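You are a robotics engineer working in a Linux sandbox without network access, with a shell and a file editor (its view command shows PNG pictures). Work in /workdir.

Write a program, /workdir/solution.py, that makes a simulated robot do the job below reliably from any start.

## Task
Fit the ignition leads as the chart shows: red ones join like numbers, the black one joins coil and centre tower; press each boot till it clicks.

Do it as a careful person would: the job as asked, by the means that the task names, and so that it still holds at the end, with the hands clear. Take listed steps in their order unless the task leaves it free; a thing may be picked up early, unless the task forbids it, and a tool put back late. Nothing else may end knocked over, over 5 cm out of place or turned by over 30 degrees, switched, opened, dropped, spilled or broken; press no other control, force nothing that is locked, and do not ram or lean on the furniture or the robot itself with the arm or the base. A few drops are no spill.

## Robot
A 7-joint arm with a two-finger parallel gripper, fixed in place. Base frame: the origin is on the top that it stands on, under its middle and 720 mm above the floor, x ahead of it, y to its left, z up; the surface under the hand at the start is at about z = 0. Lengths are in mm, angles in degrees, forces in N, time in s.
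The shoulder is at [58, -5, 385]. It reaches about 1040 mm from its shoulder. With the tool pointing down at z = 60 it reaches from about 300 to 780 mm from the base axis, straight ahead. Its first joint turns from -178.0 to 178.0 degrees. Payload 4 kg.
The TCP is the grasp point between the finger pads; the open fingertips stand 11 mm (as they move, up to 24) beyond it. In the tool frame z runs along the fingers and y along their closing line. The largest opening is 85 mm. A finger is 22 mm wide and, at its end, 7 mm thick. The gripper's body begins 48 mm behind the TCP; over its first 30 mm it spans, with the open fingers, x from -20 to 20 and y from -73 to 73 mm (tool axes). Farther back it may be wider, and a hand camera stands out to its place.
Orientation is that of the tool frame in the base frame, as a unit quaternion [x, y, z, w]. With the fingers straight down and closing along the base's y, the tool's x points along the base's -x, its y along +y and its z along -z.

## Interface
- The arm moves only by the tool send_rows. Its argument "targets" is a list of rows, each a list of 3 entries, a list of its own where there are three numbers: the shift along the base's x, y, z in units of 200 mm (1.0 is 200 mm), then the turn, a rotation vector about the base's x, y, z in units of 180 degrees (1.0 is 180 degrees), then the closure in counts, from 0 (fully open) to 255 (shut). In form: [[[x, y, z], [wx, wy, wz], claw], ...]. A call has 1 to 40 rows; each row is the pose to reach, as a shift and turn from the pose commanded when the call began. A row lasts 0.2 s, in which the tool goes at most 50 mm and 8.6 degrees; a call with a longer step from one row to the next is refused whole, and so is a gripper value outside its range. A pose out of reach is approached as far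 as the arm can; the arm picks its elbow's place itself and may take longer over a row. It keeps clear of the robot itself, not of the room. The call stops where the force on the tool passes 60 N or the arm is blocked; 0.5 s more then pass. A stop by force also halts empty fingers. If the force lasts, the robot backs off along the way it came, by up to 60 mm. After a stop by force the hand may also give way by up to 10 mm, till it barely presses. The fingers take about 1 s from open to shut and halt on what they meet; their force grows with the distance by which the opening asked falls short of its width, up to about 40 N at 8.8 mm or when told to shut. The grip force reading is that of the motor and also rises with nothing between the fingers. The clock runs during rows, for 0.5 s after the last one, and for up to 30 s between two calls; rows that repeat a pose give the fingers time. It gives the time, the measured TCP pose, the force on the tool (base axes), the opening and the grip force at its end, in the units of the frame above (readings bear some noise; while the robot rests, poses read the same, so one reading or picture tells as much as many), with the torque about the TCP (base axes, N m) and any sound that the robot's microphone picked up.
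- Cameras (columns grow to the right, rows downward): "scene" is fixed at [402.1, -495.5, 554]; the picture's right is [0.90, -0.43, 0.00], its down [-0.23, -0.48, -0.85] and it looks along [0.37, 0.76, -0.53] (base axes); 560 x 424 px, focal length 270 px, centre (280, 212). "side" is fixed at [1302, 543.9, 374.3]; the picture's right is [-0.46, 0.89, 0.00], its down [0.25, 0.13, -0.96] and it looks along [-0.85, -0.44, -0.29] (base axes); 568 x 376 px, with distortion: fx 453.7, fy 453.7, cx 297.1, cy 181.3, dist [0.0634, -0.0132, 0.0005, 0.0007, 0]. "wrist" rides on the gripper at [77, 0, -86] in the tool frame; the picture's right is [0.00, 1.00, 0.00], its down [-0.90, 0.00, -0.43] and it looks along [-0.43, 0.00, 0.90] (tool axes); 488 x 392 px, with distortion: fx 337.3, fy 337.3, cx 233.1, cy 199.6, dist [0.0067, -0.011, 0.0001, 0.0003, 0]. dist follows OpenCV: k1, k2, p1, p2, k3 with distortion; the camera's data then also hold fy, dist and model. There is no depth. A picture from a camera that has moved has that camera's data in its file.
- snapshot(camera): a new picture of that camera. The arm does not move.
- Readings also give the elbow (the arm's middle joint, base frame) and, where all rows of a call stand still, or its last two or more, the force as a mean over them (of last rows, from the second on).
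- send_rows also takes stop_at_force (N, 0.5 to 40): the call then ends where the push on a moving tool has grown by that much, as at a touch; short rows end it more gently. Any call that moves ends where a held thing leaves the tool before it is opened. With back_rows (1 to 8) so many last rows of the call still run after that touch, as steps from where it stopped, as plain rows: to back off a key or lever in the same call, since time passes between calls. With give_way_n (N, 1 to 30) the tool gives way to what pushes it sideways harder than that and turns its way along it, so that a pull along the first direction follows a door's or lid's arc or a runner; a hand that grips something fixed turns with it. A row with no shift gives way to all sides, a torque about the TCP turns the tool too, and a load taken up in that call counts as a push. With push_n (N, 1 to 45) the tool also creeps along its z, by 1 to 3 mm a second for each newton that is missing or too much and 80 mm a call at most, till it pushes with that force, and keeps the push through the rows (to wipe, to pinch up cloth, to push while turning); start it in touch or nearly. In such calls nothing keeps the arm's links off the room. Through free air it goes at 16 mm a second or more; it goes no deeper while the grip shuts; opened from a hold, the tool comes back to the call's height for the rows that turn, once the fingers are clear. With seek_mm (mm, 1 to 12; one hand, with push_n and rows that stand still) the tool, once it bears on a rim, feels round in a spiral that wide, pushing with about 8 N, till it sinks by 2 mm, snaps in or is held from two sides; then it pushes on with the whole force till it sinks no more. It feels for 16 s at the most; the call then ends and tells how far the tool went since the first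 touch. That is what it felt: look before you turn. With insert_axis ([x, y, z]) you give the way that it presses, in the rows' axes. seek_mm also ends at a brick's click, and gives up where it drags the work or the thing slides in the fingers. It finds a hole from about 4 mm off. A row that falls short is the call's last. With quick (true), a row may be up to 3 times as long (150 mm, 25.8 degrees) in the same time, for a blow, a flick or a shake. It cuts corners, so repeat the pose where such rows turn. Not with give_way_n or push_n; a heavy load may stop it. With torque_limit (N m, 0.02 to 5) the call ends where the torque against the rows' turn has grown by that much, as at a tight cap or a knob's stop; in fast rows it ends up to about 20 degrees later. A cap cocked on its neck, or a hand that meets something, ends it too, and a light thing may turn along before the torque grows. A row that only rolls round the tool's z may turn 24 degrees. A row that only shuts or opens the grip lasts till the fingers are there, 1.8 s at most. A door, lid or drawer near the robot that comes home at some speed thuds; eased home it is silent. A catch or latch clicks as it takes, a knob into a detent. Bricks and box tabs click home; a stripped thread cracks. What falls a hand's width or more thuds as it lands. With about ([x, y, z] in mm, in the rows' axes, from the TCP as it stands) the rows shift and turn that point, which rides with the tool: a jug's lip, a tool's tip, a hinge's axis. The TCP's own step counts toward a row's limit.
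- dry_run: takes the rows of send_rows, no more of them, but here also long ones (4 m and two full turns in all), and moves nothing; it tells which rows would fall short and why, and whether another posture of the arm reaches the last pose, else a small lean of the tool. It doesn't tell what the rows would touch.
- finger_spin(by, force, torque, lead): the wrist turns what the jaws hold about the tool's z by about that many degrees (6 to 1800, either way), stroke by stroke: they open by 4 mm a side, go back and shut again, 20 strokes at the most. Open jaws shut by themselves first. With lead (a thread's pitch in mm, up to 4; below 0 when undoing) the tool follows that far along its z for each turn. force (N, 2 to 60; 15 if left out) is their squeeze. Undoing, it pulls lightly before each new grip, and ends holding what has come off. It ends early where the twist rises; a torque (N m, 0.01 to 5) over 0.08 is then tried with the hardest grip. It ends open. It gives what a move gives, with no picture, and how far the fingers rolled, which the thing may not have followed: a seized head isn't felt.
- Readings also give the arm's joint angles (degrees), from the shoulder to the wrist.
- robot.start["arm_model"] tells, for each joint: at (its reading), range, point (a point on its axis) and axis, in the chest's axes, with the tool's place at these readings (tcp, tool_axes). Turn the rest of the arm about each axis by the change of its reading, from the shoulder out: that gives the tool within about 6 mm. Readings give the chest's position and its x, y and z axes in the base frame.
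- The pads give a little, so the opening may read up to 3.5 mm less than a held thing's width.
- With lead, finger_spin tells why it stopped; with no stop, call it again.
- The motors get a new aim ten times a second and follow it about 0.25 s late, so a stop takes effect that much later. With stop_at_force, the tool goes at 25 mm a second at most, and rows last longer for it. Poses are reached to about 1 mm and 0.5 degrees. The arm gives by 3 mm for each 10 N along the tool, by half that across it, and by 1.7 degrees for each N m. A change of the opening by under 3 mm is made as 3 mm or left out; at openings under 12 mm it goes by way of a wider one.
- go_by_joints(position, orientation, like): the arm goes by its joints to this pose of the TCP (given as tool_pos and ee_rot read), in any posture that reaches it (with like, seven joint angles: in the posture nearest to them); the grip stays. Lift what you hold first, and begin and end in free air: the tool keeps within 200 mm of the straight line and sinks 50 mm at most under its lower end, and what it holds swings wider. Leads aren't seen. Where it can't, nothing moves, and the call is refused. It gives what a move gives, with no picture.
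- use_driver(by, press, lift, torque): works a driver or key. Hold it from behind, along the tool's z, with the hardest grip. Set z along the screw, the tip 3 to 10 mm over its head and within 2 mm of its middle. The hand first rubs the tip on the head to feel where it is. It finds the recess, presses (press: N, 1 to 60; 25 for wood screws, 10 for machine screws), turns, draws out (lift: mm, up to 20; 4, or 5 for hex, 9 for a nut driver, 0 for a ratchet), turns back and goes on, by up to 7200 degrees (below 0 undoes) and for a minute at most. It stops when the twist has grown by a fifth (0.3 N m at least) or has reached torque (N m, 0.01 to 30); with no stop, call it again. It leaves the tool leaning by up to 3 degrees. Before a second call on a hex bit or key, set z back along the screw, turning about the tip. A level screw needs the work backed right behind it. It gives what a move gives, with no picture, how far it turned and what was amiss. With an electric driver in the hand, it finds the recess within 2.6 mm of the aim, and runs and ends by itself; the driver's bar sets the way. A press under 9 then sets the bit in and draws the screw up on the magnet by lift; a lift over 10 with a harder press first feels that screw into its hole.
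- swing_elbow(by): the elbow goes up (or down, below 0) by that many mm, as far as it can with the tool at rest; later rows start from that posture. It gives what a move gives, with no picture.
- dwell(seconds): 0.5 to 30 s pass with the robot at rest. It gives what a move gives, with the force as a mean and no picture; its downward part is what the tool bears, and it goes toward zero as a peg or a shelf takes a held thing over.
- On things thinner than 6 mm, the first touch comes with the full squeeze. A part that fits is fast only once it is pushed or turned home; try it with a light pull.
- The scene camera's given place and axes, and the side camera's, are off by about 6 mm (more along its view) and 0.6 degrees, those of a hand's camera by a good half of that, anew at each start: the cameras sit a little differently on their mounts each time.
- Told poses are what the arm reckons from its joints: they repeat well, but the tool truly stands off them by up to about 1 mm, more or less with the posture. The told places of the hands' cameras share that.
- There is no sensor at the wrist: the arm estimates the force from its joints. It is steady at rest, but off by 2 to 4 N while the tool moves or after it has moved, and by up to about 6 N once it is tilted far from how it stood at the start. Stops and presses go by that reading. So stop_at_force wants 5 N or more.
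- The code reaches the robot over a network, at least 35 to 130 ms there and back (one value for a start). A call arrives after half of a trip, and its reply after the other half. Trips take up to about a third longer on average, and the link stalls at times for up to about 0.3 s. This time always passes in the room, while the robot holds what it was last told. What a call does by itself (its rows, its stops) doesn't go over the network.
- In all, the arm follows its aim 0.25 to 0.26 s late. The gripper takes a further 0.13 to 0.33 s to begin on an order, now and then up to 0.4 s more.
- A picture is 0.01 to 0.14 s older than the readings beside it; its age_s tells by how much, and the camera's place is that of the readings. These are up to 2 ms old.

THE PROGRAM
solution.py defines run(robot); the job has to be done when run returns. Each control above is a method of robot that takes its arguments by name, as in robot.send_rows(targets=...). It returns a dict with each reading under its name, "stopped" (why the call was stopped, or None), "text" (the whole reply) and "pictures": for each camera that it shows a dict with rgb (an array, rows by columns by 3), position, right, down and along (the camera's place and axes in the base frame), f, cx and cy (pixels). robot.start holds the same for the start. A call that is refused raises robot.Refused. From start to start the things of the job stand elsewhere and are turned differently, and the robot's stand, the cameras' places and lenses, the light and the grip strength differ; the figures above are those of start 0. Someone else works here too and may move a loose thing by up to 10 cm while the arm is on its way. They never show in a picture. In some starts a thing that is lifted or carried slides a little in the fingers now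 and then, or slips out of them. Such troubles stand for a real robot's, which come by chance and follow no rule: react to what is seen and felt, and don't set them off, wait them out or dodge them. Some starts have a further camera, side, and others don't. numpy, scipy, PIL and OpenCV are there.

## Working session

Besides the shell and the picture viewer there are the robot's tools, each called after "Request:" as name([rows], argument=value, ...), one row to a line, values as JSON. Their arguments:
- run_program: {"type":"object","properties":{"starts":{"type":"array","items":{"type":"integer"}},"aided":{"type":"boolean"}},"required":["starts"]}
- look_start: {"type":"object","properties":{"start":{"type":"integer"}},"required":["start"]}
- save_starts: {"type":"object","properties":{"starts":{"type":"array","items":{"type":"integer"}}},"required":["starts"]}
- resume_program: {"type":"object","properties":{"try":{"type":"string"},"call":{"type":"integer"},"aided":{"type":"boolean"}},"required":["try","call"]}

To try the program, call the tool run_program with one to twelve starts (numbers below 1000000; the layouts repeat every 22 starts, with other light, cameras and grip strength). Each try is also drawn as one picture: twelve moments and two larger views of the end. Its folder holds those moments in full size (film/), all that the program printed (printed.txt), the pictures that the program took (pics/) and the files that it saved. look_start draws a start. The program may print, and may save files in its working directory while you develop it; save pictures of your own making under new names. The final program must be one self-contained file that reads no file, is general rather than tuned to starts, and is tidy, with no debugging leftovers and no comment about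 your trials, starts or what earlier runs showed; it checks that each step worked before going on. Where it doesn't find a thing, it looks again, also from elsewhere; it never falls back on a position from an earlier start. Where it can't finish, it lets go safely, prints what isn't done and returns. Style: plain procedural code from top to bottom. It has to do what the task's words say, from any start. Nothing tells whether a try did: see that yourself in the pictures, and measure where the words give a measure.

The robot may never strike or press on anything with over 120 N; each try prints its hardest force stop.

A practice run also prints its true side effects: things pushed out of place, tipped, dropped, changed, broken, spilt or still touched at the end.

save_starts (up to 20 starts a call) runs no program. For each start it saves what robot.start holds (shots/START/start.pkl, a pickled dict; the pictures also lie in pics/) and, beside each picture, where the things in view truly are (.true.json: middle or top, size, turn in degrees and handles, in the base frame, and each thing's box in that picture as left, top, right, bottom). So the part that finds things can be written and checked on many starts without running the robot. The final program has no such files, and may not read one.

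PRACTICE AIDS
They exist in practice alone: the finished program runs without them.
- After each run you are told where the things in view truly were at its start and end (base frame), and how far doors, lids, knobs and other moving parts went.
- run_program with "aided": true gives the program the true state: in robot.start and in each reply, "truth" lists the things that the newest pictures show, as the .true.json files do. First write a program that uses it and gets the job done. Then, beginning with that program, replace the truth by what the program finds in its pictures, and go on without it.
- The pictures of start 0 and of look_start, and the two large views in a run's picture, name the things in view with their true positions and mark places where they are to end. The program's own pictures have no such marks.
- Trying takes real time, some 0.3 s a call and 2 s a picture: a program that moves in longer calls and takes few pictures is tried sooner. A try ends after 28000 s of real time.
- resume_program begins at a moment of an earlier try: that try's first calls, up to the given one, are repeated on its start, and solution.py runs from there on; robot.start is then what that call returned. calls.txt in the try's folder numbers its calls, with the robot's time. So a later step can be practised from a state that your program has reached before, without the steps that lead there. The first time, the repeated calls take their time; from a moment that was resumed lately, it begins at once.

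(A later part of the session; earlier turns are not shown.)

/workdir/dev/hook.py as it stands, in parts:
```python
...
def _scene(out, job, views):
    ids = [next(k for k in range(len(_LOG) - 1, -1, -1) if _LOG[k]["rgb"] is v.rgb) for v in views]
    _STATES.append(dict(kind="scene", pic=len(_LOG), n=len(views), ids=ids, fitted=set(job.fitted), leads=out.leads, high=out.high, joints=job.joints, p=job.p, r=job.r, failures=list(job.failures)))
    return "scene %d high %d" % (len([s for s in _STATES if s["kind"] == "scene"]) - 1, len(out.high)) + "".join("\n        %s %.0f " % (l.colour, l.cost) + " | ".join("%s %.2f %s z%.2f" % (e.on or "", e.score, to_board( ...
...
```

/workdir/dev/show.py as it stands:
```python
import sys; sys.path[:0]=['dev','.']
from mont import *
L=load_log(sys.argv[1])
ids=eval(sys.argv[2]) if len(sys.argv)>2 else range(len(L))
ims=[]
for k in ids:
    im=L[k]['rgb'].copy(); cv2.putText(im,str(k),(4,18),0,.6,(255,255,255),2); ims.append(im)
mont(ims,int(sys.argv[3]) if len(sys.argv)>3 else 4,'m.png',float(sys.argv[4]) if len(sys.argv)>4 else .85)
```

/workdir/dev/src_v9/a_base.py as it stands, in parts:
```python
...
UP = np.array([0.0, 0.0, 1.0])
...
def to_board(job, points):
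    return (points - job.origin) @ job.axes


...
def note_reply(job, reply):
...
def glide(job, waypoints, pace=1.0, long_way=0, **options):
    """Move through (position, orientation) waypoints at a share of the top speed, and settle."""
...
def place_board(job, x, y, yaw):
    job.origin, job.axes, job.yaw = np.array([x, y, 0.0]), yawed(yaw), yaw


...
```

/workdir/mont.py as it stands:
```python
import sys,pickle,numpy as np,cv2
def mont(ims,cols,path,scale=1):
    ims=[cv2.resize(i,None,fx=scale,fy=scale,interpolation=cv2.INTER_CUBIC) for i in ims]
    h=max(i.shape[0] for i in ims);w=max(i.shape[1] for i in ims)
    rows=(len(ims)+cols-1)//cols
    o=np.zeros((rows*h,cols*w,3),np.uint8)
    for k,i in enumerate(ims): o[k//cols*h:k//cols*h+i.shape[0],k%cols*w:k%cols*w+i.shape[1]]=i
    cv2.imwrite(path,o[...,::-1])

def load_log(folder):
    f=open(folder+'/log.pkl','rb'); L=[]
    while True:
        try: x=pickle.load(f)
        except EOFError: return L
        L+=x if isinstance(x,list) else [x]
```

```bash
cd /workdir && cat src/d_plan.py
```

```text
# ---------------------------------------------------------------- planning a grasp and a fit

# A boot is held with the fingers leaning toward its mouth, so that the cable passes the hand.
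# Each lean is given with how much it is disliked.
SLANTS = {45: 0, 35: 1, 55: 1.5, 25: 2, 15: 4}
OPENINGS = (30, 26, 23)
RELEASE_OPENING = 24
CABLE_OPENING = 34
CARRY_HEIGHT = 138
# Board angles: the way the hand faces at a terminal, and the way the short lead is swung so
# that its free end comes to rest against the red leads over the plugs.
HEADINGS = np.arange(0, 181, 10.0)
TRAILS = (-165, -145)
TAIL_REACH = 380
AWKWARD_PLAN = 40
WORST_PLAN = 90


def stacked(items, *keys):
    return [np.array([getattr(item, key) for item in items]) for key in keys]


def bearing(v):
    return np.degrees(np.arctan2(v[..., 1], v[..., 0]))


def hand_at(p, r, opening):
    """Centres and radii of spheres that stand for the hand at poses; the fingers come first."""
    half, tip = opening / 2, finger_tip(opening)
    finger = [(x, half + 3.5, tip - 3.5, 3.5) for x in (-8, 0, 8)] + [(x, half + 4.5, tip - 10, 4.5) for x in (-7, 7)]
    finger += [(x, half + 7, tip - back, 7) for x in (-4, 4) for back in (18, 30)]
    finger += [(0, half + 16, -25, 16), (0, 40 + opening / 7, -48, 20), (0, 45 + opening / 12, -70, 20)]
    body = [(0, 0, -66, 22), (-44, 0, -99, 22), (50, 0, -100, 18), (80, 0, -95, 25), (55, -22, -148, 28)]
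    body += [(55, 22, -148, 28)] + [(0, 0, z, 44) for z in range(-115, -330, -50)]
    spheres = np.array([(x, side * y, z, radius) for x, y, z, radius in finger for side in (-1, 1)] + body)
    return p[..., None, :] + np.swapaxes(r @ spheres[:, :3].T, -1, -2), spheres[:, 3]


def hand_cost(job, cables, p, r, opening, margin=0.0):
    """What it costs to put the hand at poses: much for nearing rigid things, less for brushing cables."""
    centres, radii = hand_at(p, r, opening)
    rigid = np.maximum(0, margin + 0.35 * radii - (room_round(job, centres) - radii)) / (0.35 * radii + margin + 1)
    soft = np.maximum(0, 8 - (cables.query(centres, distance_upper_bound=55)[0] - radii)) / (8 + radii)
    return 60 * rigid.max(-1) ** 2 + 10 * soft.max(-1) ** 2 + 0.7 * (soft ** 2).sum(-1)


def finger_cost(views, p, r, inward, opening):
    """What it costs to bring the fingertips down round a boot and close them, by the leads seen in their way."""
    centres, radii = hand_at(p - np.multiply.outer((0, 9), inward), r, opening)
    tips = np.stack([centres, hand_at(p - np.multiply.outer((0, 9), inward), r, 20)[0]])[..., :10, :]
    thick = np.maximum(*[thickness(views, colour, tips.reshape(-1, 3)) for colour in CABLE]).reshape(tips.shape[:-1])
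    in_way, caught = np.clip(thick[0] + radii[:10] + 2, 0, 8), np.clip(thick[1] + 3, 0, 6)
    return 0.3 * np.maximum(in_way, caught).max((0, -1)) ** 2 + (30 - opening) / 5


def trail_of(start, waypoints, step, long_way=0):
    """Poses through waypoints, so close that no part of the hand moves by much more than a step."""
    legs = []
    for (p0, r0), (p1, r1) in zip([start] + waypoints, waypoints):
        way = long_way and not legs
        length = np.max(norm(p1 - p0) + 120 * (5 if way else norm(turn_between(r0, r1))))
        legs.append(sweep(p0, r0, p1, r1, int(length / step) + 1, way))
    return [np.concatenate(part) for part in zip(*legs)]


def path_cost(job, cables, joints, start, waypoints, opening, margin, long_way=0):
    """Cost of going through waypoints, from the room for the hand, the arm and its joints; and the last postures."""
    ps, rs = trail_of(start, waypoints, 14 + 2 * margin, long_way)
    joints, room, links = follow(job.arm, joints, ps, rs)
    arm = np.maximum(0, 70 - cables.query(links, distance_upper_bound=70)[0]).max((0, 2)) / 70
    low = np.maximum(0, 75 - room_round(job, links[:, :, 1:])).max((0, 2)) / 20
    hand = hand_cost(job, cables, ps, rs, opening, margin).max(0)
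    return hand + 12 * arm ** 2 + 10 * low ** 2 + (np.maximum(0, 16 - room) / 4) ** 2 + 40 * (room < 2), joints


def grip_frame(axis, inward, slant):
    """Tool orientation for a boot: the fingers come along `inward`, leaning toward the mouth by `slant`."""
    c, s = np.cos(np.radians(slant))[..., None], np.sin(np.radians(slant))[..., None]
    x, z = c * axis - s * inward, s * axis + c * inward
    return np.stack([x, np.cross(z, x), z], -1)


def held_mouth(slant, depth):
    """Where a boot's mouth lies in the tool frame when the fingers' corners reach that far past its axis."""
    c, s = np.cos(np.radians(slant)), np.sin(np.radians(slant))
    along = 22 + (np.minimum(depth * c / s, (22 - depth * s) / c) - depth * s / c) / 2
    return np.stack([-11 + depth * s + along * c, 0 * c, 23 - depth * c + along * s], -1)


def line_of(lead):
    """Points along a whole lead, boots included."""
    cable = [lead.cable[:-1] + t * np.diff(lead.cable, axis=0) for t in (0, 0.5)]
    return np.concatenate(cable + [end.mouth - np.outer(np.arange(5, 50, 5), end.axis) for end in lead.ends])


def cables_apart_from(scene, points):
    return cKDTree(scene.high[cKDTree(points).query(scene.high)[0] > 16])


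def cables_beside(scene, boot):
    return cables_apart_from(scene, boot.mouth - np.outer(np.arange(0, 70, 5), boot.axis))


def lies_on(upper, lower):
    """Whether one lead lies across another, from 0 to 1, by their heights round the crossing."""
    lines = line_of(upper), line_of(lower)
    offsets = lines[0][:, None] - lines[1]
    gaps = norm(offsets[..., :2])
    if upper is lower or gaps.min() > 6:
        return 0
    if lower.ends[0].on:
        i, j = np.unravel_index(np.where(gaps <= 6, norm(offsets), 999).argmin(), gaps.shape)
        return float(lines[0][i, 2] > max(10, lines[1][j, 2] - 4))
    crossing = lines[0][gaps.min(1).argmin(), :2]
    heights = [np.average(line[:, 2], weights=(1e-3 + (gap > 12)) * np.exp(-(norm(line[:, :2] - crossing) / 70) ** 2))
               for line, gap in zip(lines, (gaps.min(1), gaps.min(0)))]
    return ramp(heights[0] - heights[1], -2, 3)


def hangs_over(lead):
    """Whether a loose lead hangs over the bench's edge, where only what lies on it may keep it from falling."""
    return not lead.ends[0].on and lead.ends[0].score > 0.7 and np.count_nonzero(lead.cable[:, 2] < -12) > 3


def lead_in_way(job, scene, lead):
    """A loose lead that has to be laid aside first, or None: one that lies over the engine, where the next
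    boot would pin it, or the topmost of those across this lead, which would be dragged along with it."""
    if lead and hangs_over(lead):
        return None
    loose, top = [other for other in scene.leads if not other.ends[0].on], lead
    for other in loose:
        _, v, z = to_board(job, other.cable).T
        if np.count_nonzero((z > 42) & (np.abs(v) < 62)) > 2:
            return other
    for _ in loose if lead else ():
        top = next((other for other in loose if lies_on(other, top) > 0.9), top)
    return None if top is lead else top


def lines_besides(scene, lead):
    return np.concatenate([line_of(other) for other in scene.leads if other is not lead] + [[(9999, 0, 0)]])


def way_in(p, r, inward):
    return [(p - 150 * r[..., 2] + 50 * UP, r), (p - 80 * r[..., 2], r), (p - 20 * inward, r), (p, r)]


def way_up(p, r):
    return [(p + UP * np.clip(110 - p[..., 2:], 30, 85), r)]


def way_to_seat(job, p, r, seat, seat_r, trail=None, early=0, low=0):
    """From above a grasp to above a terminal, by way of the front. With `trail`, a lead that hangs free is
    swung to that side, high or low; the hand then rolls round its boot, early or while standing it upright."""
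    over = seat + UP * (CARRY_HEIGHT + 32 - np.minimum(seat[..., 2:], 132))
    before = over - 60 * unit(seat_r[..., 2] * (1, 1, 0))
    stage = to_board(job, 0.6 * before + 0.4 * p)
    stage[..., 1] = np.minimum(stage[..., 1], -130)
    if trail is None:
        return [(to_base(job, stage), sweep(p, r, before, seat_r, 5)[1][2]), (before, seat_r), (over, seat_r)]
    stage[..., 2] = before[..., 2] + 30
    stage += np.multiply.outer(low, (0, -40, -50))
    hinge = np.cross(UP, yawed(job.yaw + trail)[..., 0])
    roll = wrap(job.yaw + trail - bearing(seat_r[..., 2]))
    way = []
    for t in (1, 0.7, 0.3, 0):
        tilt = turn(np.asarray(t ** (1 - 0.7 * early))[..., None] * np.pi / 4 * hinge)
        way.append((before + t * (to_base(job, stage) - before), tilt @ yawed(t ** (1 + early) * roll) @ seat_r))
    return way + [(over, seat_r)]


def way_out(seat, r, aside=0):
    back = seat - 55 * unit(r[..., 2] + 0.4 * unit(r[..., 2] * (1, 1, 0)))
    return [(back, r), (back - 70 * r[..., 2] + aside * r[..., 1] + 20 * UP, r)]


def seat_pose(job, name, heading, slant, mouth):
    """Tool pose with the held boot pressed home; the hand comes along the heading."""
    r = grip_frame(-UP, yawed(job.yaw + heading)[..., 0], slant)
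    return boot_on(job, name).mouth - apply(r, mouth), r


def list_grasps(job, scene, boot, count):
    """The best ways to set the fingers round a boot, each unlike the others."""
    roll, slant, depth = grid(np.arange(-180, 180, 12), list(SLANTS), (6.5, 4.5)).T
    first, second = across(boot.axis)
    inward = np.outer(np.sin(np.radians(roll)), first) + np.outer(np.cos(np.radians(roll)), second)
    r, mouth = grip_frame(boot.axis, inward, slant), held_mouth(slant, depth)
    p = boot.mouth - apply(r, mouth)
    fingers = np.array([finger_cost(scene.views, p, r, inward, opening) for opening in OPENINGS])
    cost = np.array([SLANTS[s] for s in slant]) + 3 * (depth < 6) + fingers.min(0) + 30 * max(0, 0.75 - boot.score)
    cost += 3 * (1 - np.cos(np.radians(roll))) * norm(boot.axis[:2]) + 30 * np.maximum(0, r[:, 2, 2] + 0.5)
    for failed in job.failures:
        cost += (norm(boot.mouth - failed.boot.mouth) < 25) * (12 + 10 * (r[:, :, 2] @ failed.r[:, 2] > 0.97))
    rough = cost + hand_cost(job, cables_beside(scene, boot), p, r, 28)
    keep = []
    for k in np.argsort(rough):
        if len(keep) < count and all(slant[k] != slant[j] or abs(wrap(roll[k] - roll[j])) > 20 for j in keep):
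            keep.append(k)
    return [SimpleNamespace(boot=boot, p=p[k], r=r[k], inward=inward[k], slant=slant[k], mouth=mouth[k], depth=depth[k],
                            opening=OPENINGS[fingers[:, k].argmin()], cost=cost[k], way_back=[]) for k in keep]


def reach_grasps(job, scene, boot, count):
    """The best grasps of a boot with the cost of getting there, either way round, and the arm's posture there."""
    grasps, cables, reached = list_grasps(job, scene, boot, 2 * count), cables_beside(scene, boot), []
    far, near, *close = way_in(*stacked(grasps, "p", "r", "inward"))
    for long_way in (0, 1):
        coming, joints = path_cost(job, cables, job.joints, (job.p, job.r), [far, near], 30, 8, long_way)
        closing, joints = path_cost(job, cables, joints, near, close, 28, 0)
        reached += [SimpleNamespace(**{**vars(grasp), "cost": grasp.cost + cost}, long_way=long_way, joints=posture)
                    for grasp, cost, posture in zip(grasps, coming + closing + 2 * long_way, joints)]
    return sorted(reached, key=lambda grasp: grasp.cost)[:count]


def tail_cost(job, tail):
    """How awkward a place on the board is for a loose end: it should lie in front, on the bench and in reach."""
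    reach = norm(to_base(job, tail)[..., :2] - (60, 0))
    beyond = [(300 - reach) / 25, (reach - 720) / 25, (-225 - tail[..., 1]) / 15, (tail[..., 1] + 130) / 35,
              (np.abs(tail[..., 0] + 90) - 300) / 25]
    return (np.maximum(0, beyond) ** 2).sum(0)


def list_seats(job, lead, grasp, name, cables):
    """Ways to stand the hand at a terminal with this grasp, costed by how the cable would then lie."""
    terminal = np.array(TERMINALS[name], float)
    far = to_board(job, next((end.mouth for end in lead.ends if end is not grasp.boot), lead.cable[-1]))
    hangs_free = lead.colour == "black" and not lead.ends[0].on
    styles = (TRAILS, (0, 1), (0, 1)) if hangs_free else ([bearing(far - terminal)], [0], [0])
    heading, trail, early, low = grid(HEADINGS, *styles).T
    seats, rs = seat_pose(job, name, heading, np.array(grasp.slant), grasp.mouth)
    from_hand = np.abs(wrap(trail - heading - 180))
    cost = grasp.cost + low + ((heading - 90) / 50) ** 2
    cost += hand_cost(job, cables, seats - 2 * UP, rs, RELEASE_OPENING, 1)
    wanted = 64 if len(lead.ends) == 2 else 90
    cost += (np.maximum(0, wanted - from_hand) / (10 if lead.ends[0].on and lead.colour == "red" else 6)) ** 2
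    if lead.ends[0].on:
        swing = wrap(trail - 90) - wrap(bearing(far - to_board(job, grasp.boot.mouth)) - 90)
        twist = wrap(lean_and_roll(rs)[1] - lean_and_roll(grasp.r)[1]) - swing
        cost += (twist / 90) ** 2
    elif not hangs_free:
        cost += tail_cost(job, terminal + TAIL_REACH * yawed(trail)[..., 0])
    return [SimpleNamespace(lead=lead, grasp=grasp, name=name, hangs_free=hangs_free, heading=heading[k],
                            trail=trail[k], early=early[k], low=low[k], seat=seats[k], seat_r=rs[k], cost=cost[k])
            for k in range(len(cost))]


def lead_cost(scene, lead, boot):
    """A lead that hangs over the bench's edge is taken before it can slide off. Others are best taken from the
    top of the heap, first those that crowd the black one, and not by a boot that has a cable tight alongside."""
    beside = cKDTree(lines_besides(scene, lead)).query(boot.mouth - np.outer(np.arange(0, 45, 5), boot.axis))[0]
    cost = 45 * ramp(beside.mean(), 14.5, 11.5)
    if lead.ends[0].on:
        return cost
    if hangs_over(lead):
        return cost - 100
    cost += 8 * (len(lead.ends) < 2) + 25 * sum(lies_on(other, lead) for other in scene.leads)
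    for other in scene.leads:
        if other.colour == "black" and other is not lead:
            gaps = [norm(line_of(lead) - end.mouth + 25 * end.axis).min() for end in other.ends]
            cost -= 5 * lies_on(lead, other) + 7 * ramp(np.array(gaps), 40, 20).sum()
    return cost


def plan_fit(job, scene, leads, names):
    """The cheapest way to take a loose boot of one of these leads and press it on one of these terminals."""
    options, best = [], None
    cables = cables_apart_from(scene, np.concatenate([line_of(lead) for lead in leads]))
    for lead in leads:
        for boot in [end for end in lead.ends if not end.on]:
            for grasp in reach_grasps(job, scene, boot, 4 if len(leads) > 1 else 9):
                grasp.cost += lead_cost(scene, lead, boot)
                options += [option for name in names for option in list_seats(job, lead, grasp, name, cables)]
    options.sort(key=lambda option: option.cost)
    for batch in [options[k:k + 60] for k in range(0, min(len(options), 900), 60)]:
        if best and batch[0].cost > best.cost:
            break
        p, r, joints = stacked([option.grasp for option in batch], "p", "r", "joints")
        seat, seat_r, trail, early, low, costs = stacked(batch, "seat", "seat_r", "trail", "early", "low", "cost")
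        lift = way_up(p, r)
        way = way_to_seat(job, *lift[0], seat, seat_r, trail if batch[0].hangs_free else None, early, low)
        carrying, joints = path_cost(job, cables, joints, (p, r), lift + way, 17, 2)
        leaving, _ = path_cost(job, cables, joints, (seat, seat_r), way_out(seat, seat_r), RELEASE_OPENING, 0)
        for option, cost in zip(batch, costs + carrying + leaving):
            option.cost = cost
        best = min(batch + [best or batch[0]], key=lambda option: option.cost)
    return best


def crowding(job, lines, spots):
    """How near these lines lie to places on the board, seen from above."""
    return np.maximum(0, 5 - cKDTree(lines[:, :2]).query(to_base(job, spots)[..., :2])[0] / 10)


def swing_round(job, scene, lead, p, r):
    """From grips on its cable, poses that swing the free end of a half fitted lead up, round and down in front."""
    terminal, pivot = np.array(TERMINALS[lead.ends[0].on]), lead.ends[0].mouth + 80 * UP
    red_goals = np.arange(10, 60, 5.0) - (70 if terminal[0] < -100 else 180)
    goals = np.array([TRAILS[1]]) if lead.colour == "black" else red_goals
    tails = terminal + TAIL_REACH * yawed(goals)[..., 0]
    goal = goals[np.argmin(tail_cost(job, tails) + crowding(job, lines_besides(scene, lead), tails))]
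    swing = wrap(goal + 90) - wrap(bearing(lead.cable[-1] - pivot) - job.yaw + 90)
    hinge = unit(np.cross(lead.cable[-1] - pivot, UP))
    turns = [yawed(share * swing) @ turn(np.radians(rise) * hinge)
             for rise, share in [(20, 0)] + [(40, share) for share in np.linspace(0, 1, 6)] + [(20, 1), (3, 1)]]
    return [(pivot + (p - pivot) @ turned.T, turned @ r) for turned in turns]


def free_strip(job, scene, lead, wanted):
    """Middle and bearing of a new place for a loose lead: its boots lie free there, and clear of the wanted lead."""
    u, v, angle = grid(np.arange(-230, 1, 15), np.arange(-220, -109, 10), np.arange(-12, 13, 4)).T
    middles = np.c_[u, v, 0 * u]
    lines = middles + np.multiply.outer(np.linspace(-1, 1, 19) * (CABLE[lead.colour] / 2 + 40), yawed(angle)[..., 0])
    crowded = crowding(job, lines_besides(scene, lead), lines)
    cost = tail_cost(job, lines[[0, -1]]).sum(0) + (angle / 10) ** 2
    cost += crowded[[0, 1, -2, -1]].sum(0) / 2 + crowded.mean(0)
    if wanted and wanted is not lead:
        cost += 1.5 * crowding(job, line_of(wanted), lines).max(0) ** 2
    k = np.argmin(cost + 9 * (norm(to_base(job, middles) - lead.cable[len(lead.cable) // 2]) < 40))
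    return to_base(job, middles[k]), job.yaw + angle[k]


def lay_out(job, scene, lead, wanted, p, r, share, axis, slant):
    """From grips on its cable, poses that lift a loose lead and lay it on a free strip of the bench."""
    middle, heading = free_strip(job, scene, lead, wanted)
    chord = unit((lead.cable[-1] - lead.cable[0]) * (1, 1, 0))
    turned = yawed(wrap(2 * (heading - bearing(chord))) / 2)
    down_r = grip_frame(unit(axis * (1, 1, 0)) @ turned.T, -UP, slant)
    down = middle + np.outer((share - 0.5) * CABLE[lead.colour], turned @ chord) - 20 * down_r[..., 2] + 16 * UP
    return [(p + 70 * UP, r), (np.c_[down[:, :2], p[:, 2] + 70], down_r), (down, down_r)]


def plan_move(job, scene, lead, wanted):
    """How to take a lead by its cable and bring it out of the wanted one's way, to where its boots are easy to take."""
    if lead.ends[0].on:
        best_share, shares, rolls = 0.65, (0.5, 0.6, 0.7), np.arange(-75, 76, 25)
    else:
        best_share, shares, rolls = 0.5, np.arange(0.15, 0.86, 0.07), (-40, -12, 0, 12, 40)
    share, roll, slant, sign = grid(shares, rolls, (-40, -20, 0, 20, 40), (-1, 1)).T
    k = np.int32(share * len(lead.cable))
    axis = unit(lead.cable[k + 3] - lead.cable[k - 3]) * sign[:, None]
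    first, second = across(axis)
    inward = np.sin(np.radians(roll))[:, None] * first + np.cos(np.radians(roll))[:, None] * second
    r = grip_frame(axis, inward, slant)
    lying = np.minimum(room_round(job, lead.cable[k], for_hand=False), lead.cable[k, 2]) < 14
    p = lead.cable[k] - apply(r, np.where(lying[:, None], np.outer(slant, (-0.22, 0, 0)) + (0, 0, 20.5), (0, 0, 8)))
    way = [(p - 130 * r[..., 2], r), (p, r)]
    if lead.ends[0].on:
        way += swing_round(job, scene, lead, p, r)
    else:
        way += lay_out(job, scene, lead, wanted, p, r, share, axis, slant)
    way.append((way[-1][0] - 110 * way[-1][1][..., 2], way[-1][1]))
    cost = path_cost(job, cables_apart_from(scene, line_of(lead)), job.joints, (job.p, job.r), way, CABLE_OPENING, 1)[0]
    cost += 20 * np.abs(share - best_share) + (roll / 50) ** 2 + (slant / 25) ** 2
    cost += 30 * np.maximum(0, r[:, 2, 2] + 0.4)
    cost += 3 * crowding(job, lines_besides(scene, lead), to_board(job, lead.cable[k])) * lying
    best = cost.argmin()
    return SimpleNamespace(way=[(p[best], r[best]) for p, r in way], cost=cost[best])
```

```bash
cd /workdir && ls runs/025_start350/film runs/025_start284/film; sed -n '/ 40[0-9]\.\| 41[0-9]\.\| 42[0-9]\.\| 43[0-9]\.\| 44[0-9]\./p' runs/025_start350/calls.txt | cut -c1-160 | head -50; grep -n "plan_fit\|!" runs/025_start284/dev.txt | cut -c1-200 | head -20;  python dev/show.py runs/025_start350 "[33,34,35,36,40,41,42,43]" 4 0.8
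```

```text
runs/025_start284/film:
00_0s.png
01_41s.png
02_81s.png
03_118s.png
04_165s.png
05_235s.png
06_312s.png
07_442s.png
08_559s.png
09_776s.png
10_908s.png
11_1022s.png

runs/025_start350/film:
00_0s.png
01_41s.png
02_94s.png
03_136s.png
04_208s.png
05_313s.png
06_395s.png
07_556s.png
08_770s.png
09_949s.png
10_1121s.png
11_1300s.png
175 400.2 s send_rows
176 401.4 s send_rows
177 402.5 s send_rows
178 403.7 s send_rows
179 404.8 s send_rows
180 405.8 s send_rows
181 407.2 s send_rows
182 410.1 s send_rows
183 414.4 s send_rows
184 416.0 s send_rows
185 417.0 s send_rows
186 419.4 s send_rows
187 423.4 s send_rows
188 424.8 s send_rows
189 427.1 s send_rows
190 428.6 s send_rows
191 431.0 s send_rows
192 433.4 s send_rows
193 435.4 s send_rows
194 439.7 s send_rows
195 441.1 s send_rows
196 442.6 s go_by_joints
197 444.9 s send_rows
198 445.0 s snapshot
199 447.0 s send_rows
200 447.1 s snapshot
201 448.7 s send_rows
202 448.8 s snapshot
8:  34.8 plan_fit [pic 10, cpu 0.7] tower 4 mouth [ 290. -143.    9.] slant 35 roll -0 depth 6.5 open 30 head 140 trail -107 e00 long 0 grasp -96.8 cost -12.8
16:  49.1 plan_fit [pic 13, cpu 0.8] tower 4 mouth [ 290. -143.    9.] slant 35 roll -0 depth 6.5 open 30 head 140 trail -107 e00 long 0 grasp -99.0 cost -21.7
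27: 151.2 plan_fit [pic 21, cpu 0.2] plug 4 mouth [ -16. -343.  -48.] slant 45 roll 0 depth 6.5 open 30 head 90 trail 8 e00 long 0 grasp 0.0 cost 0.7
37: 246.1 plan_fit [pic 29, cpu 0.7] plug 3 mouth [-449. -138.    8.] slant 55 roll 0 depth 6.5 open 30 head 90 trail -24 e00 long 0 grasp 9.3 cost 15.9
47: 343.4 plan_fit [pic 37, cpu 0.2] tower 3 mouth [ 147. -167.    7.] slant 55 roll -35 depth 6.5 open 30 head 50 trail -172 e00 long 0 grasp 2.3 cost 16.8
52: 415.9   ! stopped in row 5: the force on the tool changed by as much as was asked; the commanded pose now lies on the row's line, as far along as the tool got [] [-1.5  4.2 -3.7] [ -4.3  62.9  41.
53: 426.1   ! stopped in row 4: the force on the tool changed by as much as was asked; the commanded pose now lies on the row's line, as far along as the tool got [] [-2.6  1.9 -3.3] [ -8.4  64.6  40.
58: 453.7 plan_fit [pic 45, cpu 1.1] centre tower mouth [ 212. -122.    8.] slant 45 roll -0 depth 6.5 open 30 head 80 trail -165 e01 long 0 grasp 4.0 cost 7.7
67: 546.1 plan_fit [pic 52, cpu 0.3] coil mouth [-215.  -41.   68.] slant 45 roll 33 depth 6.5 open 30 head 110 trail 180 e00 long 0 grasp 3.0 cost 6.6
75: 637.5 plan_fit [pic 60, cpu 0.5] tower 2 mouth [  33. -256.    8.] slant 25 roll -0 depth 6.5 open 30 head 100 trail -164 e00 long 0 grasp 7.6 cost 18.6
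83: 722.6 plan_fit [pic 68, cpu 0.2] plug 2 mouth [-343. -132.    7.] slant 55 roll 18 depth 6.5 open 30 head 100 trail -4 e00 long 0 grasp 1.7 cost 3.3
92: 823.5 plan_fit [pic 79, cpu 0.7] tower 1 mouth [ 200. -196.    8.] slant 45 roll -0 depth 6.5 open 30 head 100 trail -145 e00 long 0 grasp 0.0 cost 11.1
100: 912.1 plan_fit [pic 87, cpu 0.3] plug 1 mouth [-323. -248.    7.] slant 45 roll 18 depth 6.5 open 30 head 120 trail -4 e00 long 0 grasp 0.2 cost 2.8
```

View /workdir/m.png

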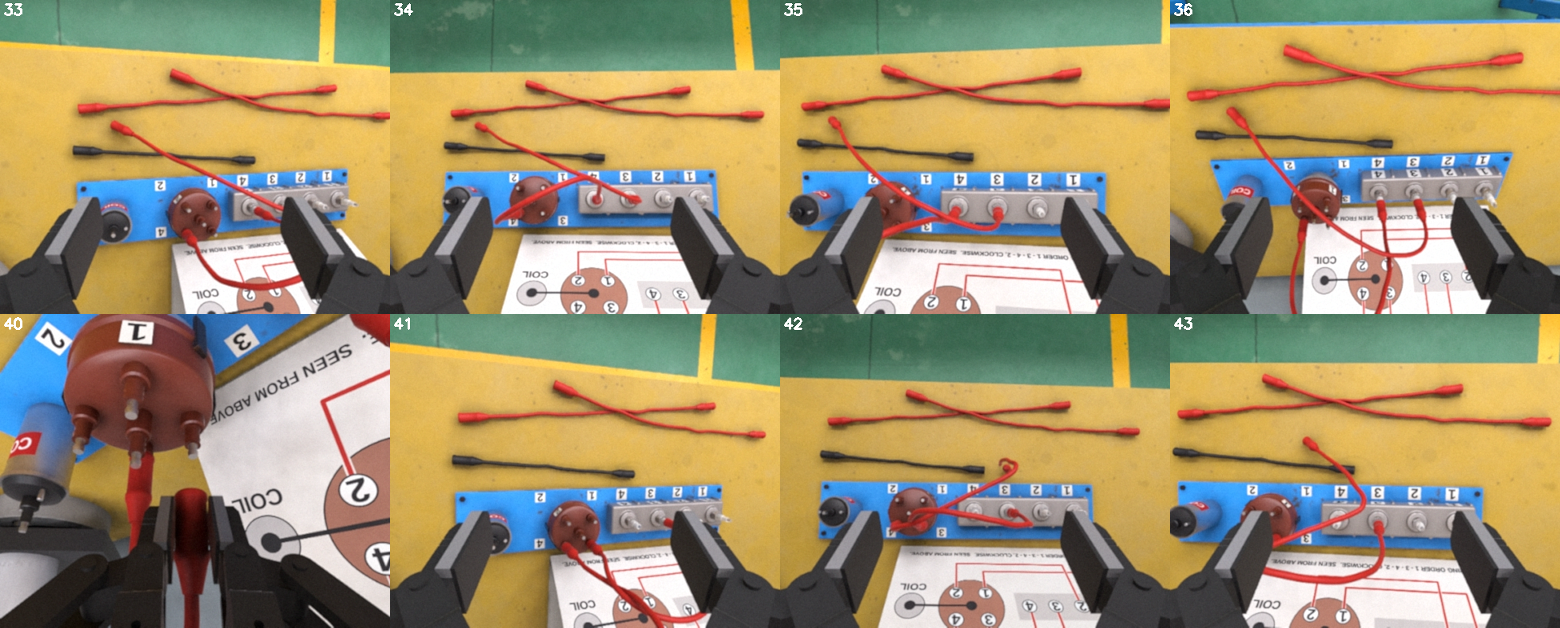

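```bash
cd /workdir && for d in runs/02[0-5]_start*; do python - "$d" <<'EOF'
import sys,re
d=sys.argv[1]
try: L=open(d+'/dev.txt').read().split('\n')
except: sys.exit()
last=None; plan=None; out=[]
for l in L:
    if 'plan_fit' in l: plan=l; last=None
    if ' press ' in l and ' home ' in l: last=plan
    if 'read_scene' in l: last=None
    if last and '!' in l:
        out.append((last,l))
seen=set()
for p,l in out:
    if p not in seen:
        seen.add(p); print(d, re.sub(r'\[pic.*?\]','',p)[:130])
    m=re.findall(r'\[[^\[\]]*\]',l)
    print('      ',l[:50], m[-3], m[-1], 'POP' if 'pop' in l else '')
EOF
done; ls -d runs/02[0-5]_start* | wc -l
```

```text
runs/020_start84  626.1 plan_fit  plug 2 mouth [-324. -134.    8.] slant 35 roll 0 depth 6.5 open 30 head 100 trail -20 e00 long 0 grasp 4.1 cost 8
        676.1   ! None ['out of reach, approached as far  [ 0.2  1.  -1.7] [-270.9  -99.6  158.5] 
runs/020_start84  792.0 plan_fit  plug 1 mouth [-326. -213.    8.] slant 45 roll 0 depth 6.5 open 30 head 110 trail -20 e00 long 0 grasp 0.0 cost 5
        840.7   ! None ['out of reach, approached as far  [-1.1  1.4 -1.2] [-331.3 -100.6  183.1] 
runs/020_start89  242.5 plan_fit  plug 3 mouth [-424. -218.    8.] slant 25 roll 0 depth 6.5 open 30 head 90 trail -33 e00 long 0 grasp 2.0 cost 5.
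        294.5   ! None ['out of reach, approached as far  [-1.9 -2.  -0.4] [-224.4 -116.3  155.3] 
runs/021_start140  454.4 plan_fit  plug 2 mouth [-238. -173.    8.] slant 45 roll 12 depth 4.5 open 30 head 90 trail -16 e00 long 0 grasp 10.8 cost 
        504.5   ! None ['out of reach, approached as far  [ 0.1 -0.5 -0.2] [-297.9 -102.2  188. ] 
runs/021_start145  488.6 plan_fit  plug 2 mouth [-434. -165.    8.] slant 45 roll 0 depth 6.5 open 30 head 90 trail -20 e00 long 0 grasp 0.0 cost 0.
        539.1   ! None ['out of reach, approached as far  [-0.2  3.   1. ] [-297.1  -99.3  186.8] 
runs/021_start145  656.6 plan_fit  plug 1 mouth [-316. -174.    8.] slant 55 roll 0 depth 6.5 open 30 head 100 trail -17 e00 long 0 grasp 1.5 cost 1
        709.1   ! None ['out of reach, approached as far  [1.7 0.6 0.3] [-348.3  -85.8  190.9] 
runs/021_start149  417.8 plan_fit  plug 2 mouth [-449. -264.    8.] slant 45 roll 0 depth 6.5 open 30 head 100 trail -26 e00 long 0 grasp 0.2 cost 4
        468.2   ! None ['out of reach, approached as far  [-1.9  0.9  0.5] [-282.3 -110.9  195.8] 
runs/021_start149  540.1 plan_fit  plug 1 mouth [-294. -225.    8.] slant 45 roll 0 depth 6.5 open 30 head 110 trail -22 e00 long 0 grasp 0.0 cost 8
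        588.2   ! None ['out of reach, approached as far  [-0.2  1.2 -0.2] [-330.7 -101.1  181.3] 
runs/021_start150  163.7 plan_fit  plug 3 mouth [-386. -158.    8.] slant 15 roll 12 depth 4.5 open 30 head 100 trail -14 e00 long 0 grasp -4.3 cost
        210.6   ! None ['out of reach, approached as far  [ 1.1 -0.5  1.3] [-201.6 -128.8  138. ] 
runs/021_start150  454.6 plan_fit  plug 2 mouth [-296. -102.    8.] slant 35 roll 0 depth 6.5 open 30 head 100 trail -17 e00 long 0 grasp 1.0 cost 2
        501.1   ! None ['out of reach, approached as far  [ 0.3 -1.   0.2] [-269.7 -102.4  157.9] 
runs/021_start150  573.1 plan_fit  plug 1 mouth [-428. -221.    8.] slant 45 roll 0 depth 6.5 open 30 head 110 trail -24 e00 long 0 grasp 0.0 cost 9
        621.7   ! None ['out of reach, approached as far  [ 0.3 -0.7  0.6] [-330.5 -101.1  181.6] 
runs/021_start153 1160.9 plan_fit  tower 3 mouth [ 67. -43.  11.] slant 45 roll -4 depth 6.5 open 30 head 40 trail -172 e00 long 0 grasp 4.0 cost 33
       1207.0   ! None ['heard: pop'] [  1.5  12.4 -15.5] [  1.5  12.4 -15.5] [-105.1  -54.1  224.4] POP
       1208.8   ! stopped in row 1: the force on the tool [ 3.4  1.3 -1.2] [ -85.2 -113.6  288. ] POP
       1212.6   ! None ['heard: thud, thud'] [ 2.3  0.  - [ 2.3  0.  -1.4] [ -85.9 -178.9  394. ] 
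runs/022_start177  228.7 plan_fit  plug 3 mouth [-333. -255.    8.] slant 25 roll 0 depth 6.5 open 30 head 90 trail -31 e00 long 0 grasp 2.0 cost 6.
        301.7   ! None ['out of reach, approached as far  [ 1.7 -1.4 -1.5] [-222.9 -116.1  152.8] 
        308.3   ! stopped in row 1: the force on the tool [ 0.   1.7 -0.7] [-200.5  -20.7  102.3] 
        310.6   ! stopped in row 1: the force on the tool [ 2.8 -3.7 -1.8] [-190.8  -20.2  102.6] 
        317.6   ! None ['out of reach, approached as far  [ 1.4 -1.1 -1.3] [-201.6 -130.7  113.9] 
        318.4   ! None ['out of reach, approached as far  [ 1.7 -0.5 -1.2] [-202.3 -131.5  115.8] 
runs/022_start194  239.5 plan_fit  plug 3 mouth [-387. -157.    8.] slant 15 roll 12 depth 4.5 open 30 head 100 trail -14 e00 long 0 grasp -4.2 cost
        311.2   ! None ['out of reach, approached as far  [-0.9 -2.6  0.2] [-202.8 -124.8  136.7] 
        317.9   ! stopped in row 1: the force on the tool [-1.9  0.7  1.6] [-196.8  -22.4  100.2] 
        320.4   ! stopped in row 1: the force on the tool [ 1.3 -4.7 -0.7] [-187.4  -19.5   99.6] 
        327.5   ! None ['out of reach, approached as far  [-0.5 -3.   2. ] [-193.2 -120.   103.6] 
        328.4   ! None ['out of reach, approached as far  [-1.5 -3.5  1. ] [-193.7 -121.4  106.5] 
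runs/022_start194  728.2 plan_fit  plug 2 mouth [-293. -104.    8.] slant 45 roll 0 depth 6.5 open 30 head 100 trail -17 e00 long 0 grasp 0.0 cost 0
        801.5   ! None ['out of reach, approached as far  [-0.7 -2.3  0.4] [-281.8 -110.6  196.4] 
        809.0   ! stopped in row 1: the force on the tool [-1.7  0.   1.4] [-269.   -18.8  106.6] 
        811.5   ! stopped in row 1: the force on the tool [ 2.7 -4.3 -1. ] [-259.7  -15.8  105.7] 
        820.0   ! None ['out of reach, approached as far  [-1.7 -2.6  1.8] [-267.  -131.   130.4] 
        822.6   ! None ['out of reach, approached as far  [-0.4 -1.9  1.5] [-274.9 -124.6  167.9] 
runs/022_start194  936.9 plan_fit  plug 1 mouth [-428. -221.    8.] slant 45 roll 0 depth 6.5 open 30 head 110 trail -24 e00 long 0 grasp 0.0 cost 9
       1010.9   ! None ['out of reach, approached as far  [-1.3 -2.7  0.8] [-331.9  -99.1  183.3] 
       1017.8   ! stopped in row 1: the force on the tool [-1.1 -1.4  2.4] [-338.1  -17.1  105.8] 
       1020.2   ! stopped in row 1: the force on the tool [ 0.8 -2.4  2.9] [-328.9  -13.1  105.3] 
       1025.2   ! None ['out of reach, approached as far  [-0.7 -2.7  0. ] [-331.7  -87.3  105.5] 
       1027.2   ! None ['out of reach, approached as far  [-1.2 -2.3  0.4] [-332.7  -95.8  134.9] 
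runs/022_start195  902.1 plan_fit  plug 1 mouth [-309. -105.    8.] slant 55 roll 0 depth 6.5 open 30 head 100 trail -21 e00 long 0 grasp 5.2 cost 6
        973.4   ! None ['out of reach, approached as far  [-0.1 -1.5  0.3] [-348.   -84.1  189.7] 
        979.7   ! stopped in row 1: the force on the tool [ 1.7 -0.4  1.7] [-341.3  -17.5  110.8] 
        982.2   ! stopped in row 1: the force on the tool [ 3.2 -2.9 -1.4] [-332.8  -15.4  110.1] 
        988.7   ! None ['out of reach, approached as far  [2.6 0.  0.9] [-337.3 -111.6  118.2] 
        990.3   ! None ['out of reach, approached as far  [ 2.3 -0.5  0.8] [-340.2 -110.3  138.6] 
runs/023_start180  861.9 plan_fit  plug 1 mouth [-440.  -99.    8.] slant 45 roll 0 depth 6.5 open 30 head 110 trail -16 e00 long 0 grasp 0.0 cost 3
        933.0   ! None ['out of reach, approached as far  [1.4 0.3 2.4] [-331.3 -101.1  181.8] 
runs/023_start184  825.6 plan_fit  plug 1 mouth [-239. -173.    8.] slant 45 roll 0 depth 6.5 open 30 head 100 trail -14 e00 long 0 grasp 2.2 cost 4
        896.5   ! None ['out of reach, approached as far  [ 0.3 -1.8  1.3] [-342.4  -89.7  168.5] 
runs/023_start185  615.3 plan_fit  plug 2 mouth [-333. -190.    8.] slant 45 roll 0 depth 6.5 open 30 head 110 trail -17 e00 long 0 grasp 0.0 cost 4
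        691.5   ! None ['out of reach, approached as far  [ 2.2 -0.9 -1. ] [-263.2 -116.3  198.6] 
runs/023_start189  636.9 plan_fit  plug 2 mouth [-316. -176.    8.] slant 45 roll 0 depth 6.5 open 30 head 90 trail -21 e00 long 0 grasp 0.0 cost 0.
        707.5   ! None ['out of reach, approached as far  [1.8 1.4 1. ] [-296.8 -101.   186.9] 
runs/023_start189  875.1 plan_fit  plug 1 mouth [-389. -248.    8.] slant 45 roll 0 depth 6.5 open 30 head 100 trail -29 e00 long 0 grasp 0.0 cost 6
        946.3   ! None ['out of reach, approached as far  [0.1 1.  1.9] [-342.2  -91.1  168.4] 
runs/023_start193 1033.5 plan_fit  plug 1 mouth [-296. -202.    8.] slant 45 roll 0 depth 6.5 open 30 head 110 trail -21 e00 long 0 grasp 0.0 cost 6
       1105.1   ! None ['out of reach, approached as far  [ 0.5 -3.6  1.2] [-329.9 -105.2  185.4] 
runs/024_start215  701.2 plan_fit  plug 2 mouth [-359. -172.    8.] slant 45 roll 0 depth 6.5 open 30 head 100 trail -20 e00 long 0 grasp 0.0 cost 0
        774.3   ! None ['out of reach, approached as far  [ 3.2 -0.7 -2.5] [-283.6 -111.1  195.2] 
runs/024_start215  883.6 plan_fit  plug 1 mouth [-295. -226.    8.] slant 45 roll 0 depth 6.5 open 30 head 110 trail -22 e00 long 0 grasp 0.0 cost 7
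        954.6   ! None ['out of reach, approached as far  [ 2.3  0.5 -1.2] [-331.8 -100.9  182.1] 
runs/024_start216  665.4 plan_fit  plug 2 mouth [-292. -106.    8.] slant 45 roll 0 depth 6.5 open 30 head 100 trail -17 e00 long 0 grasp 0.0 cost 0
        738.8   ! None ['out of reach, approached as far  [ 1.2 -1.9 -0.9] [-281.8 -111.5  192.4] 
runs/024_start216  854.0 plan_fit  plug 1 mouth [-429. -221.    8.] slant 45 roll 0 depth 6.5 open 30 head 110 trail -24 e00 long 0 grasp 0.0 cost 9
        926.0   ! None ['out of reach, approached as far  [ 0.4 -2.  -0.4] [-330.1 -103.8  183.1] 
runs/024_start254  400.7 plan_fit  plug 3 mouth [-371. -213.    8.] slant 45 roll 0 depth 6.5 open 30 head 70 trail -10 e00 long 0 grasp -4.7 cost 1
        477.0   ! None ['out of reach, approached as far  [-1.1 -0.4 -1.2] [-268.   -88.3  198.9] 
runs/025_start284  343.4 plan_fit  tower 3 mouth [ 147. -167.    7.] slant 55 roll -35 depth 6.5 open 30 head 50 trail -172 e00 long 0 grasp 2.3 cos
        415.9   ! stopped in row 5: the force on the tool [-1.5  4.2 -3.7] [-83.  -48.2 230.8] 
        426.1   ! stopped in row 4: the force on the tool [-2.6  1.9 -3.3] [-111.8  -20.5  223.3] 
runs/025_start350  343.6 plan_fit  tower 3 mouth [ 140. -168.    7.] slant 55 roll -34 depth 6.5 open 30 head 50 trail -172 e00 long 0 grasp 2.3 cos
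        416.0   ! stopped in row 2: the force on the tool [-5.6  1.8 -5.4] [-80.8 -51.6 239.5] 
        423.4   ! stopped in row 5: the arm was blocked;  [-6.8  2.6 -4.7] [-101.7  -50.1  235.6] 
        428.6   ! stopped in row 2: the force on the tool [-4.2  0.7 -9. ] [-50.9 -67.9 246.3] 
        433.4   ! stopped in row 2: the force on the tool [-4.9  2.6 -5.1] [-82.3 -81.1 230.2] 
        439.7   ! stopped in row 5: the arm was blocked;  [-6.1  1.2 -8.6] [-70.7 -69.8 247.1] 
        441.1   ! stopped in row 4: the arm was blocked;  [-7.1 -0.4 -9.7] [-55.6 -97.9 222.3] 
        442.6   ! the arm was blocked; the commanded pose [-3.9 -0.3 -5.2] [ -56.1 -114.3  205.5] 
        444.9   ! None ['heard: pop'] [-0.9  1.7 -1.3] [  [-0.9  1.7 -1.3] [ 106.  -114.8  426.5] POP
        447.0   ! None ['heard: thud'] [-1.5  2.8  1. ] [ [-1.5  2.8  1. ] [-88.4  -7.3 496.5] 
60
```

```bash
cd /workdir && cat src/a_base.py > solution.py && cat >> solution.py <<'EOF'

def run(robot):
    job = SimpleNamespace(robot=robot, opening=24, clicked=set(), in_doubt=set())
    note_reply(job, robot.start)
    job.p, job.r = job.at, job.at_r
    place_board(job, 406.4, -200.7, 134.86)
    def pic(n):
        for cam in ("scene", "side"):
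            try:
                cv2.imwrite("my_%s_%s.png" % (n, cam), robot.snapshot(camera=cam)["pictures"][cam]["rgb"][..., ::-1])
            except Exception as e: pass
        print(n, to_board(job, job.at).round(), job.force, job.reply["stopped"])
    pic(0)
    r = job.r
    for k in range(3):
        glide(job, [(job.p + (-70 * r[:, 2] + 20 * UP) / 2, r)], 0.5, stop_at_force=12)
        pic(k + 1)
EOF
```

```text
(no output)
```

Request:
resume_program(try="025_start350", call=182)

```text
start 350: the program ran to its end; ended at 418 s after 11 calls; force stops 0; side effects: ig red1 lead is still touched; picture: runs/026_start350/film.png
truly, at the start (base frame, mm): red ignition lead middle [553.0, 19.0, -9.0]; red lead boot middle [738.0, -16.0, -137.0], turned -35.0 degrees; red lead boot middle [324.0, 94.0, 8.0], turned 66.0 degrees; red ignition lead middle [721.0, -224.0, 8.0]; red lead boot middle [885.0, -415.0, 8.0], turned -136.0 degrees; red lead boot middle [594.0, -11.0, 24.0], turned -146.0 degrees; red ignition lead middle [616.0, -99.0, 4.0]; red lead boot middle [811.0, -258.0, 8.0], turned -128.0 degrees; red lead boot middle [422.0, 62.0, 8.0], turned -130.0 degrees; red ignition lead middle [625.0, -227.0, 4.0]; red lead boot middle [804.0, -404.0, 8.0], turned -135.0 degrees; red lead boot middle [446.0, -49.0, 8.0], turned -135.0 degrees; black ignition lead middle [459.0, -104.0, 5.0]; black lead boot middle [560.0, -225.0, 8.0], turned -140.0 degrees; black lead boot middle [358.0, 16.0, 8.0], turned -140.0 degrees
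truly, at the end (base frame, mm): red ignition lead middle [482.0, -256.0, 227.0]; red lead boot middle [495.0, -290.0, 100.0], turned 145.0 degrees; red lead boot middle [374.0, -203.0, 119.0], turned -19.0 degrees; red ignition lead middle [721.0, -224.0, 7.0]; red lead boot middle [885.0, -415.0, 8.0], turned -136.0 degrees; red lead boot middle [585.0, -14.0, 10.0], turned -162.0 degrees; red ignition lead middle [616.0, -99.0, 4.0]; red lead boot middle [811.0, -258.0, 8.0], turned -128.0 degrees; red lead boot middle [422.0, 62.0, 8.0], turned -130.0 degrees; red ignition lead middle [490.0, -282.0, 234.0]; red lead boot middle [544.0, -341.0, 99.0], turned -106.0 degrees; red lead boot middle [406.0, -235.0, 119.0], turned -41.0 degrees; black ignition lead middle [459.0, -105.0, 5.0]; black lead boot middle [560.0, -225.0, 8.0], turned -140.0 degrees; black lead boot middle [358.0, 16.0, 8.0], turned -140.0 degrees; lead chart middle [405.0, -452.0, 133.0], turned 134.0 degrees
0 [-62. -21. 160.] [ 0.5  1.7 -0.7] None
1 [-74. -36. 199.] [-2.1  1.1 -1.4] None
2 [-84. -48. 231.] [-2.9  2.2 -4.9] stopped in row 3: the force on the tool changed by as much as was asked; the commanded pose now lies on the row's line, as far along as the tool got
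3 [-84. -50. 237.] [-5.7  1.6 -4.6] stopped in row 2: the force on the tool changed by as much as was asked; the commanded pose now lies on the row's line, as far along as the tool got
```

```bash
cd /workdir && ls runs/026_start350/ && python - <<'EOF'
import cv2,numpy as np,glob
ims=[cv2.imread(f) for f in sorted(glob.glob('runs/026_start350/my_*_scene.png'))]
print(ims[0].shape)
h,w=ims[0].shape[:2]
ims=[cv2.resize(i[int(h*.2):int(h*.7),int(w*.45):int(w*.85)],None,fx=2.4,fy=2.4,interpolation=cv2.INTER_CUBIC) for i in ims]
cv2.imwrite('m.png',np.vstack([np.hstack(ims[:2]),np.hstack(ims[2:4])]))
EOF
```

```text
calls.txt
film
film.png
my_0_scene.png
my_0_side.png
my_1_scene.png
my_1_side.png
my_2_scene.png
my_2_side.png
my_3_scene.png
my_3_side.png
pics
printed.txt
solution.py
(424, 560, 3)
```

View /workdir/m.png

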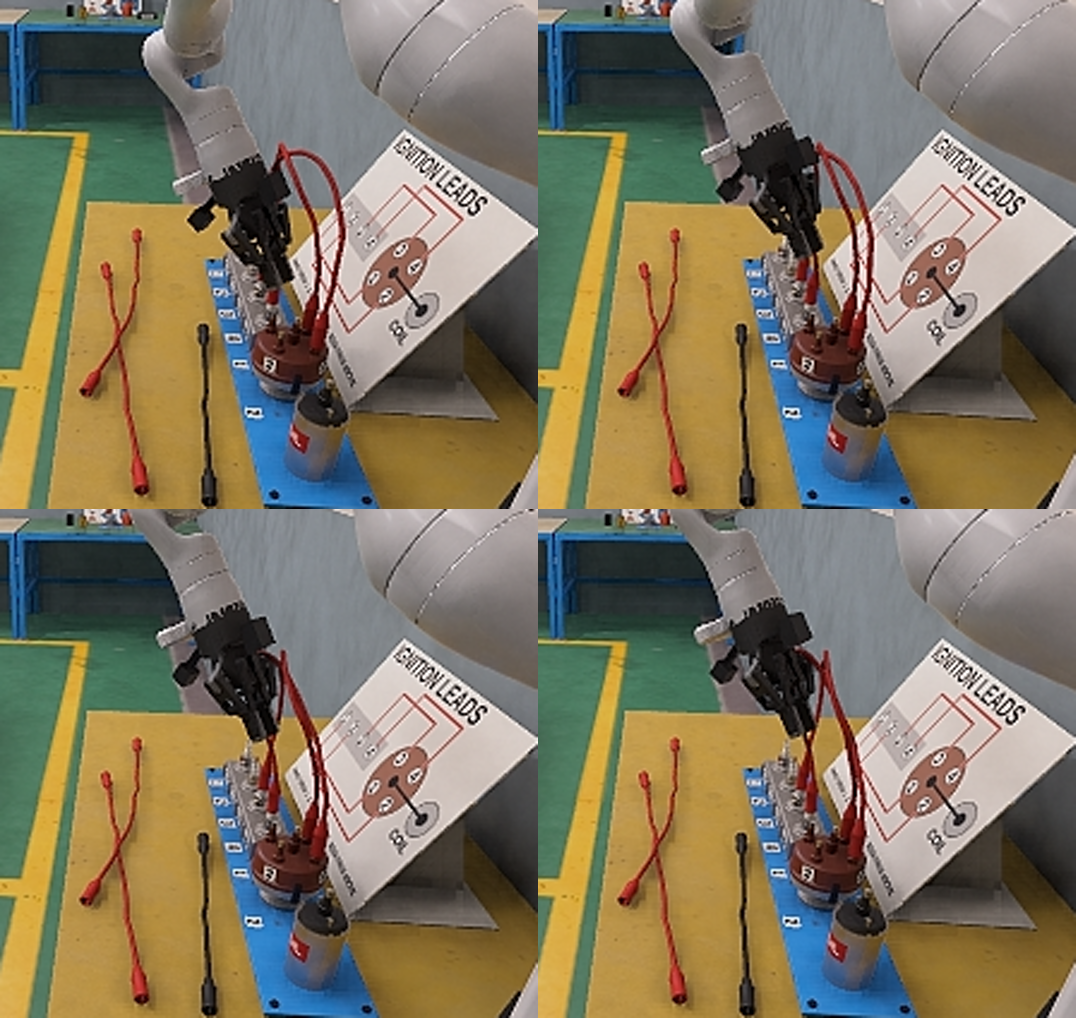

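```bash
cd /workdir && python - <<'EOF'
s=open('solution.py').read()
a=s.index("    for k in range(3):\n        glide(job, [(job.p + (-70")
s=s[:a]+'''    for k, by in enumerate([-45 * job.axes[:, 1] + 10 * UP, -45 * job.axes[:, 1] + 10 * UP, 170 * UP - 30 * job.axes[:, 1]]):
        glide(job, [(job.p + by, r)], 0.5, stop_at_force=12)
        pic(k + 1)
'''
open('solution.py','w').write(s)
EOF
```

```text
(no output)
```

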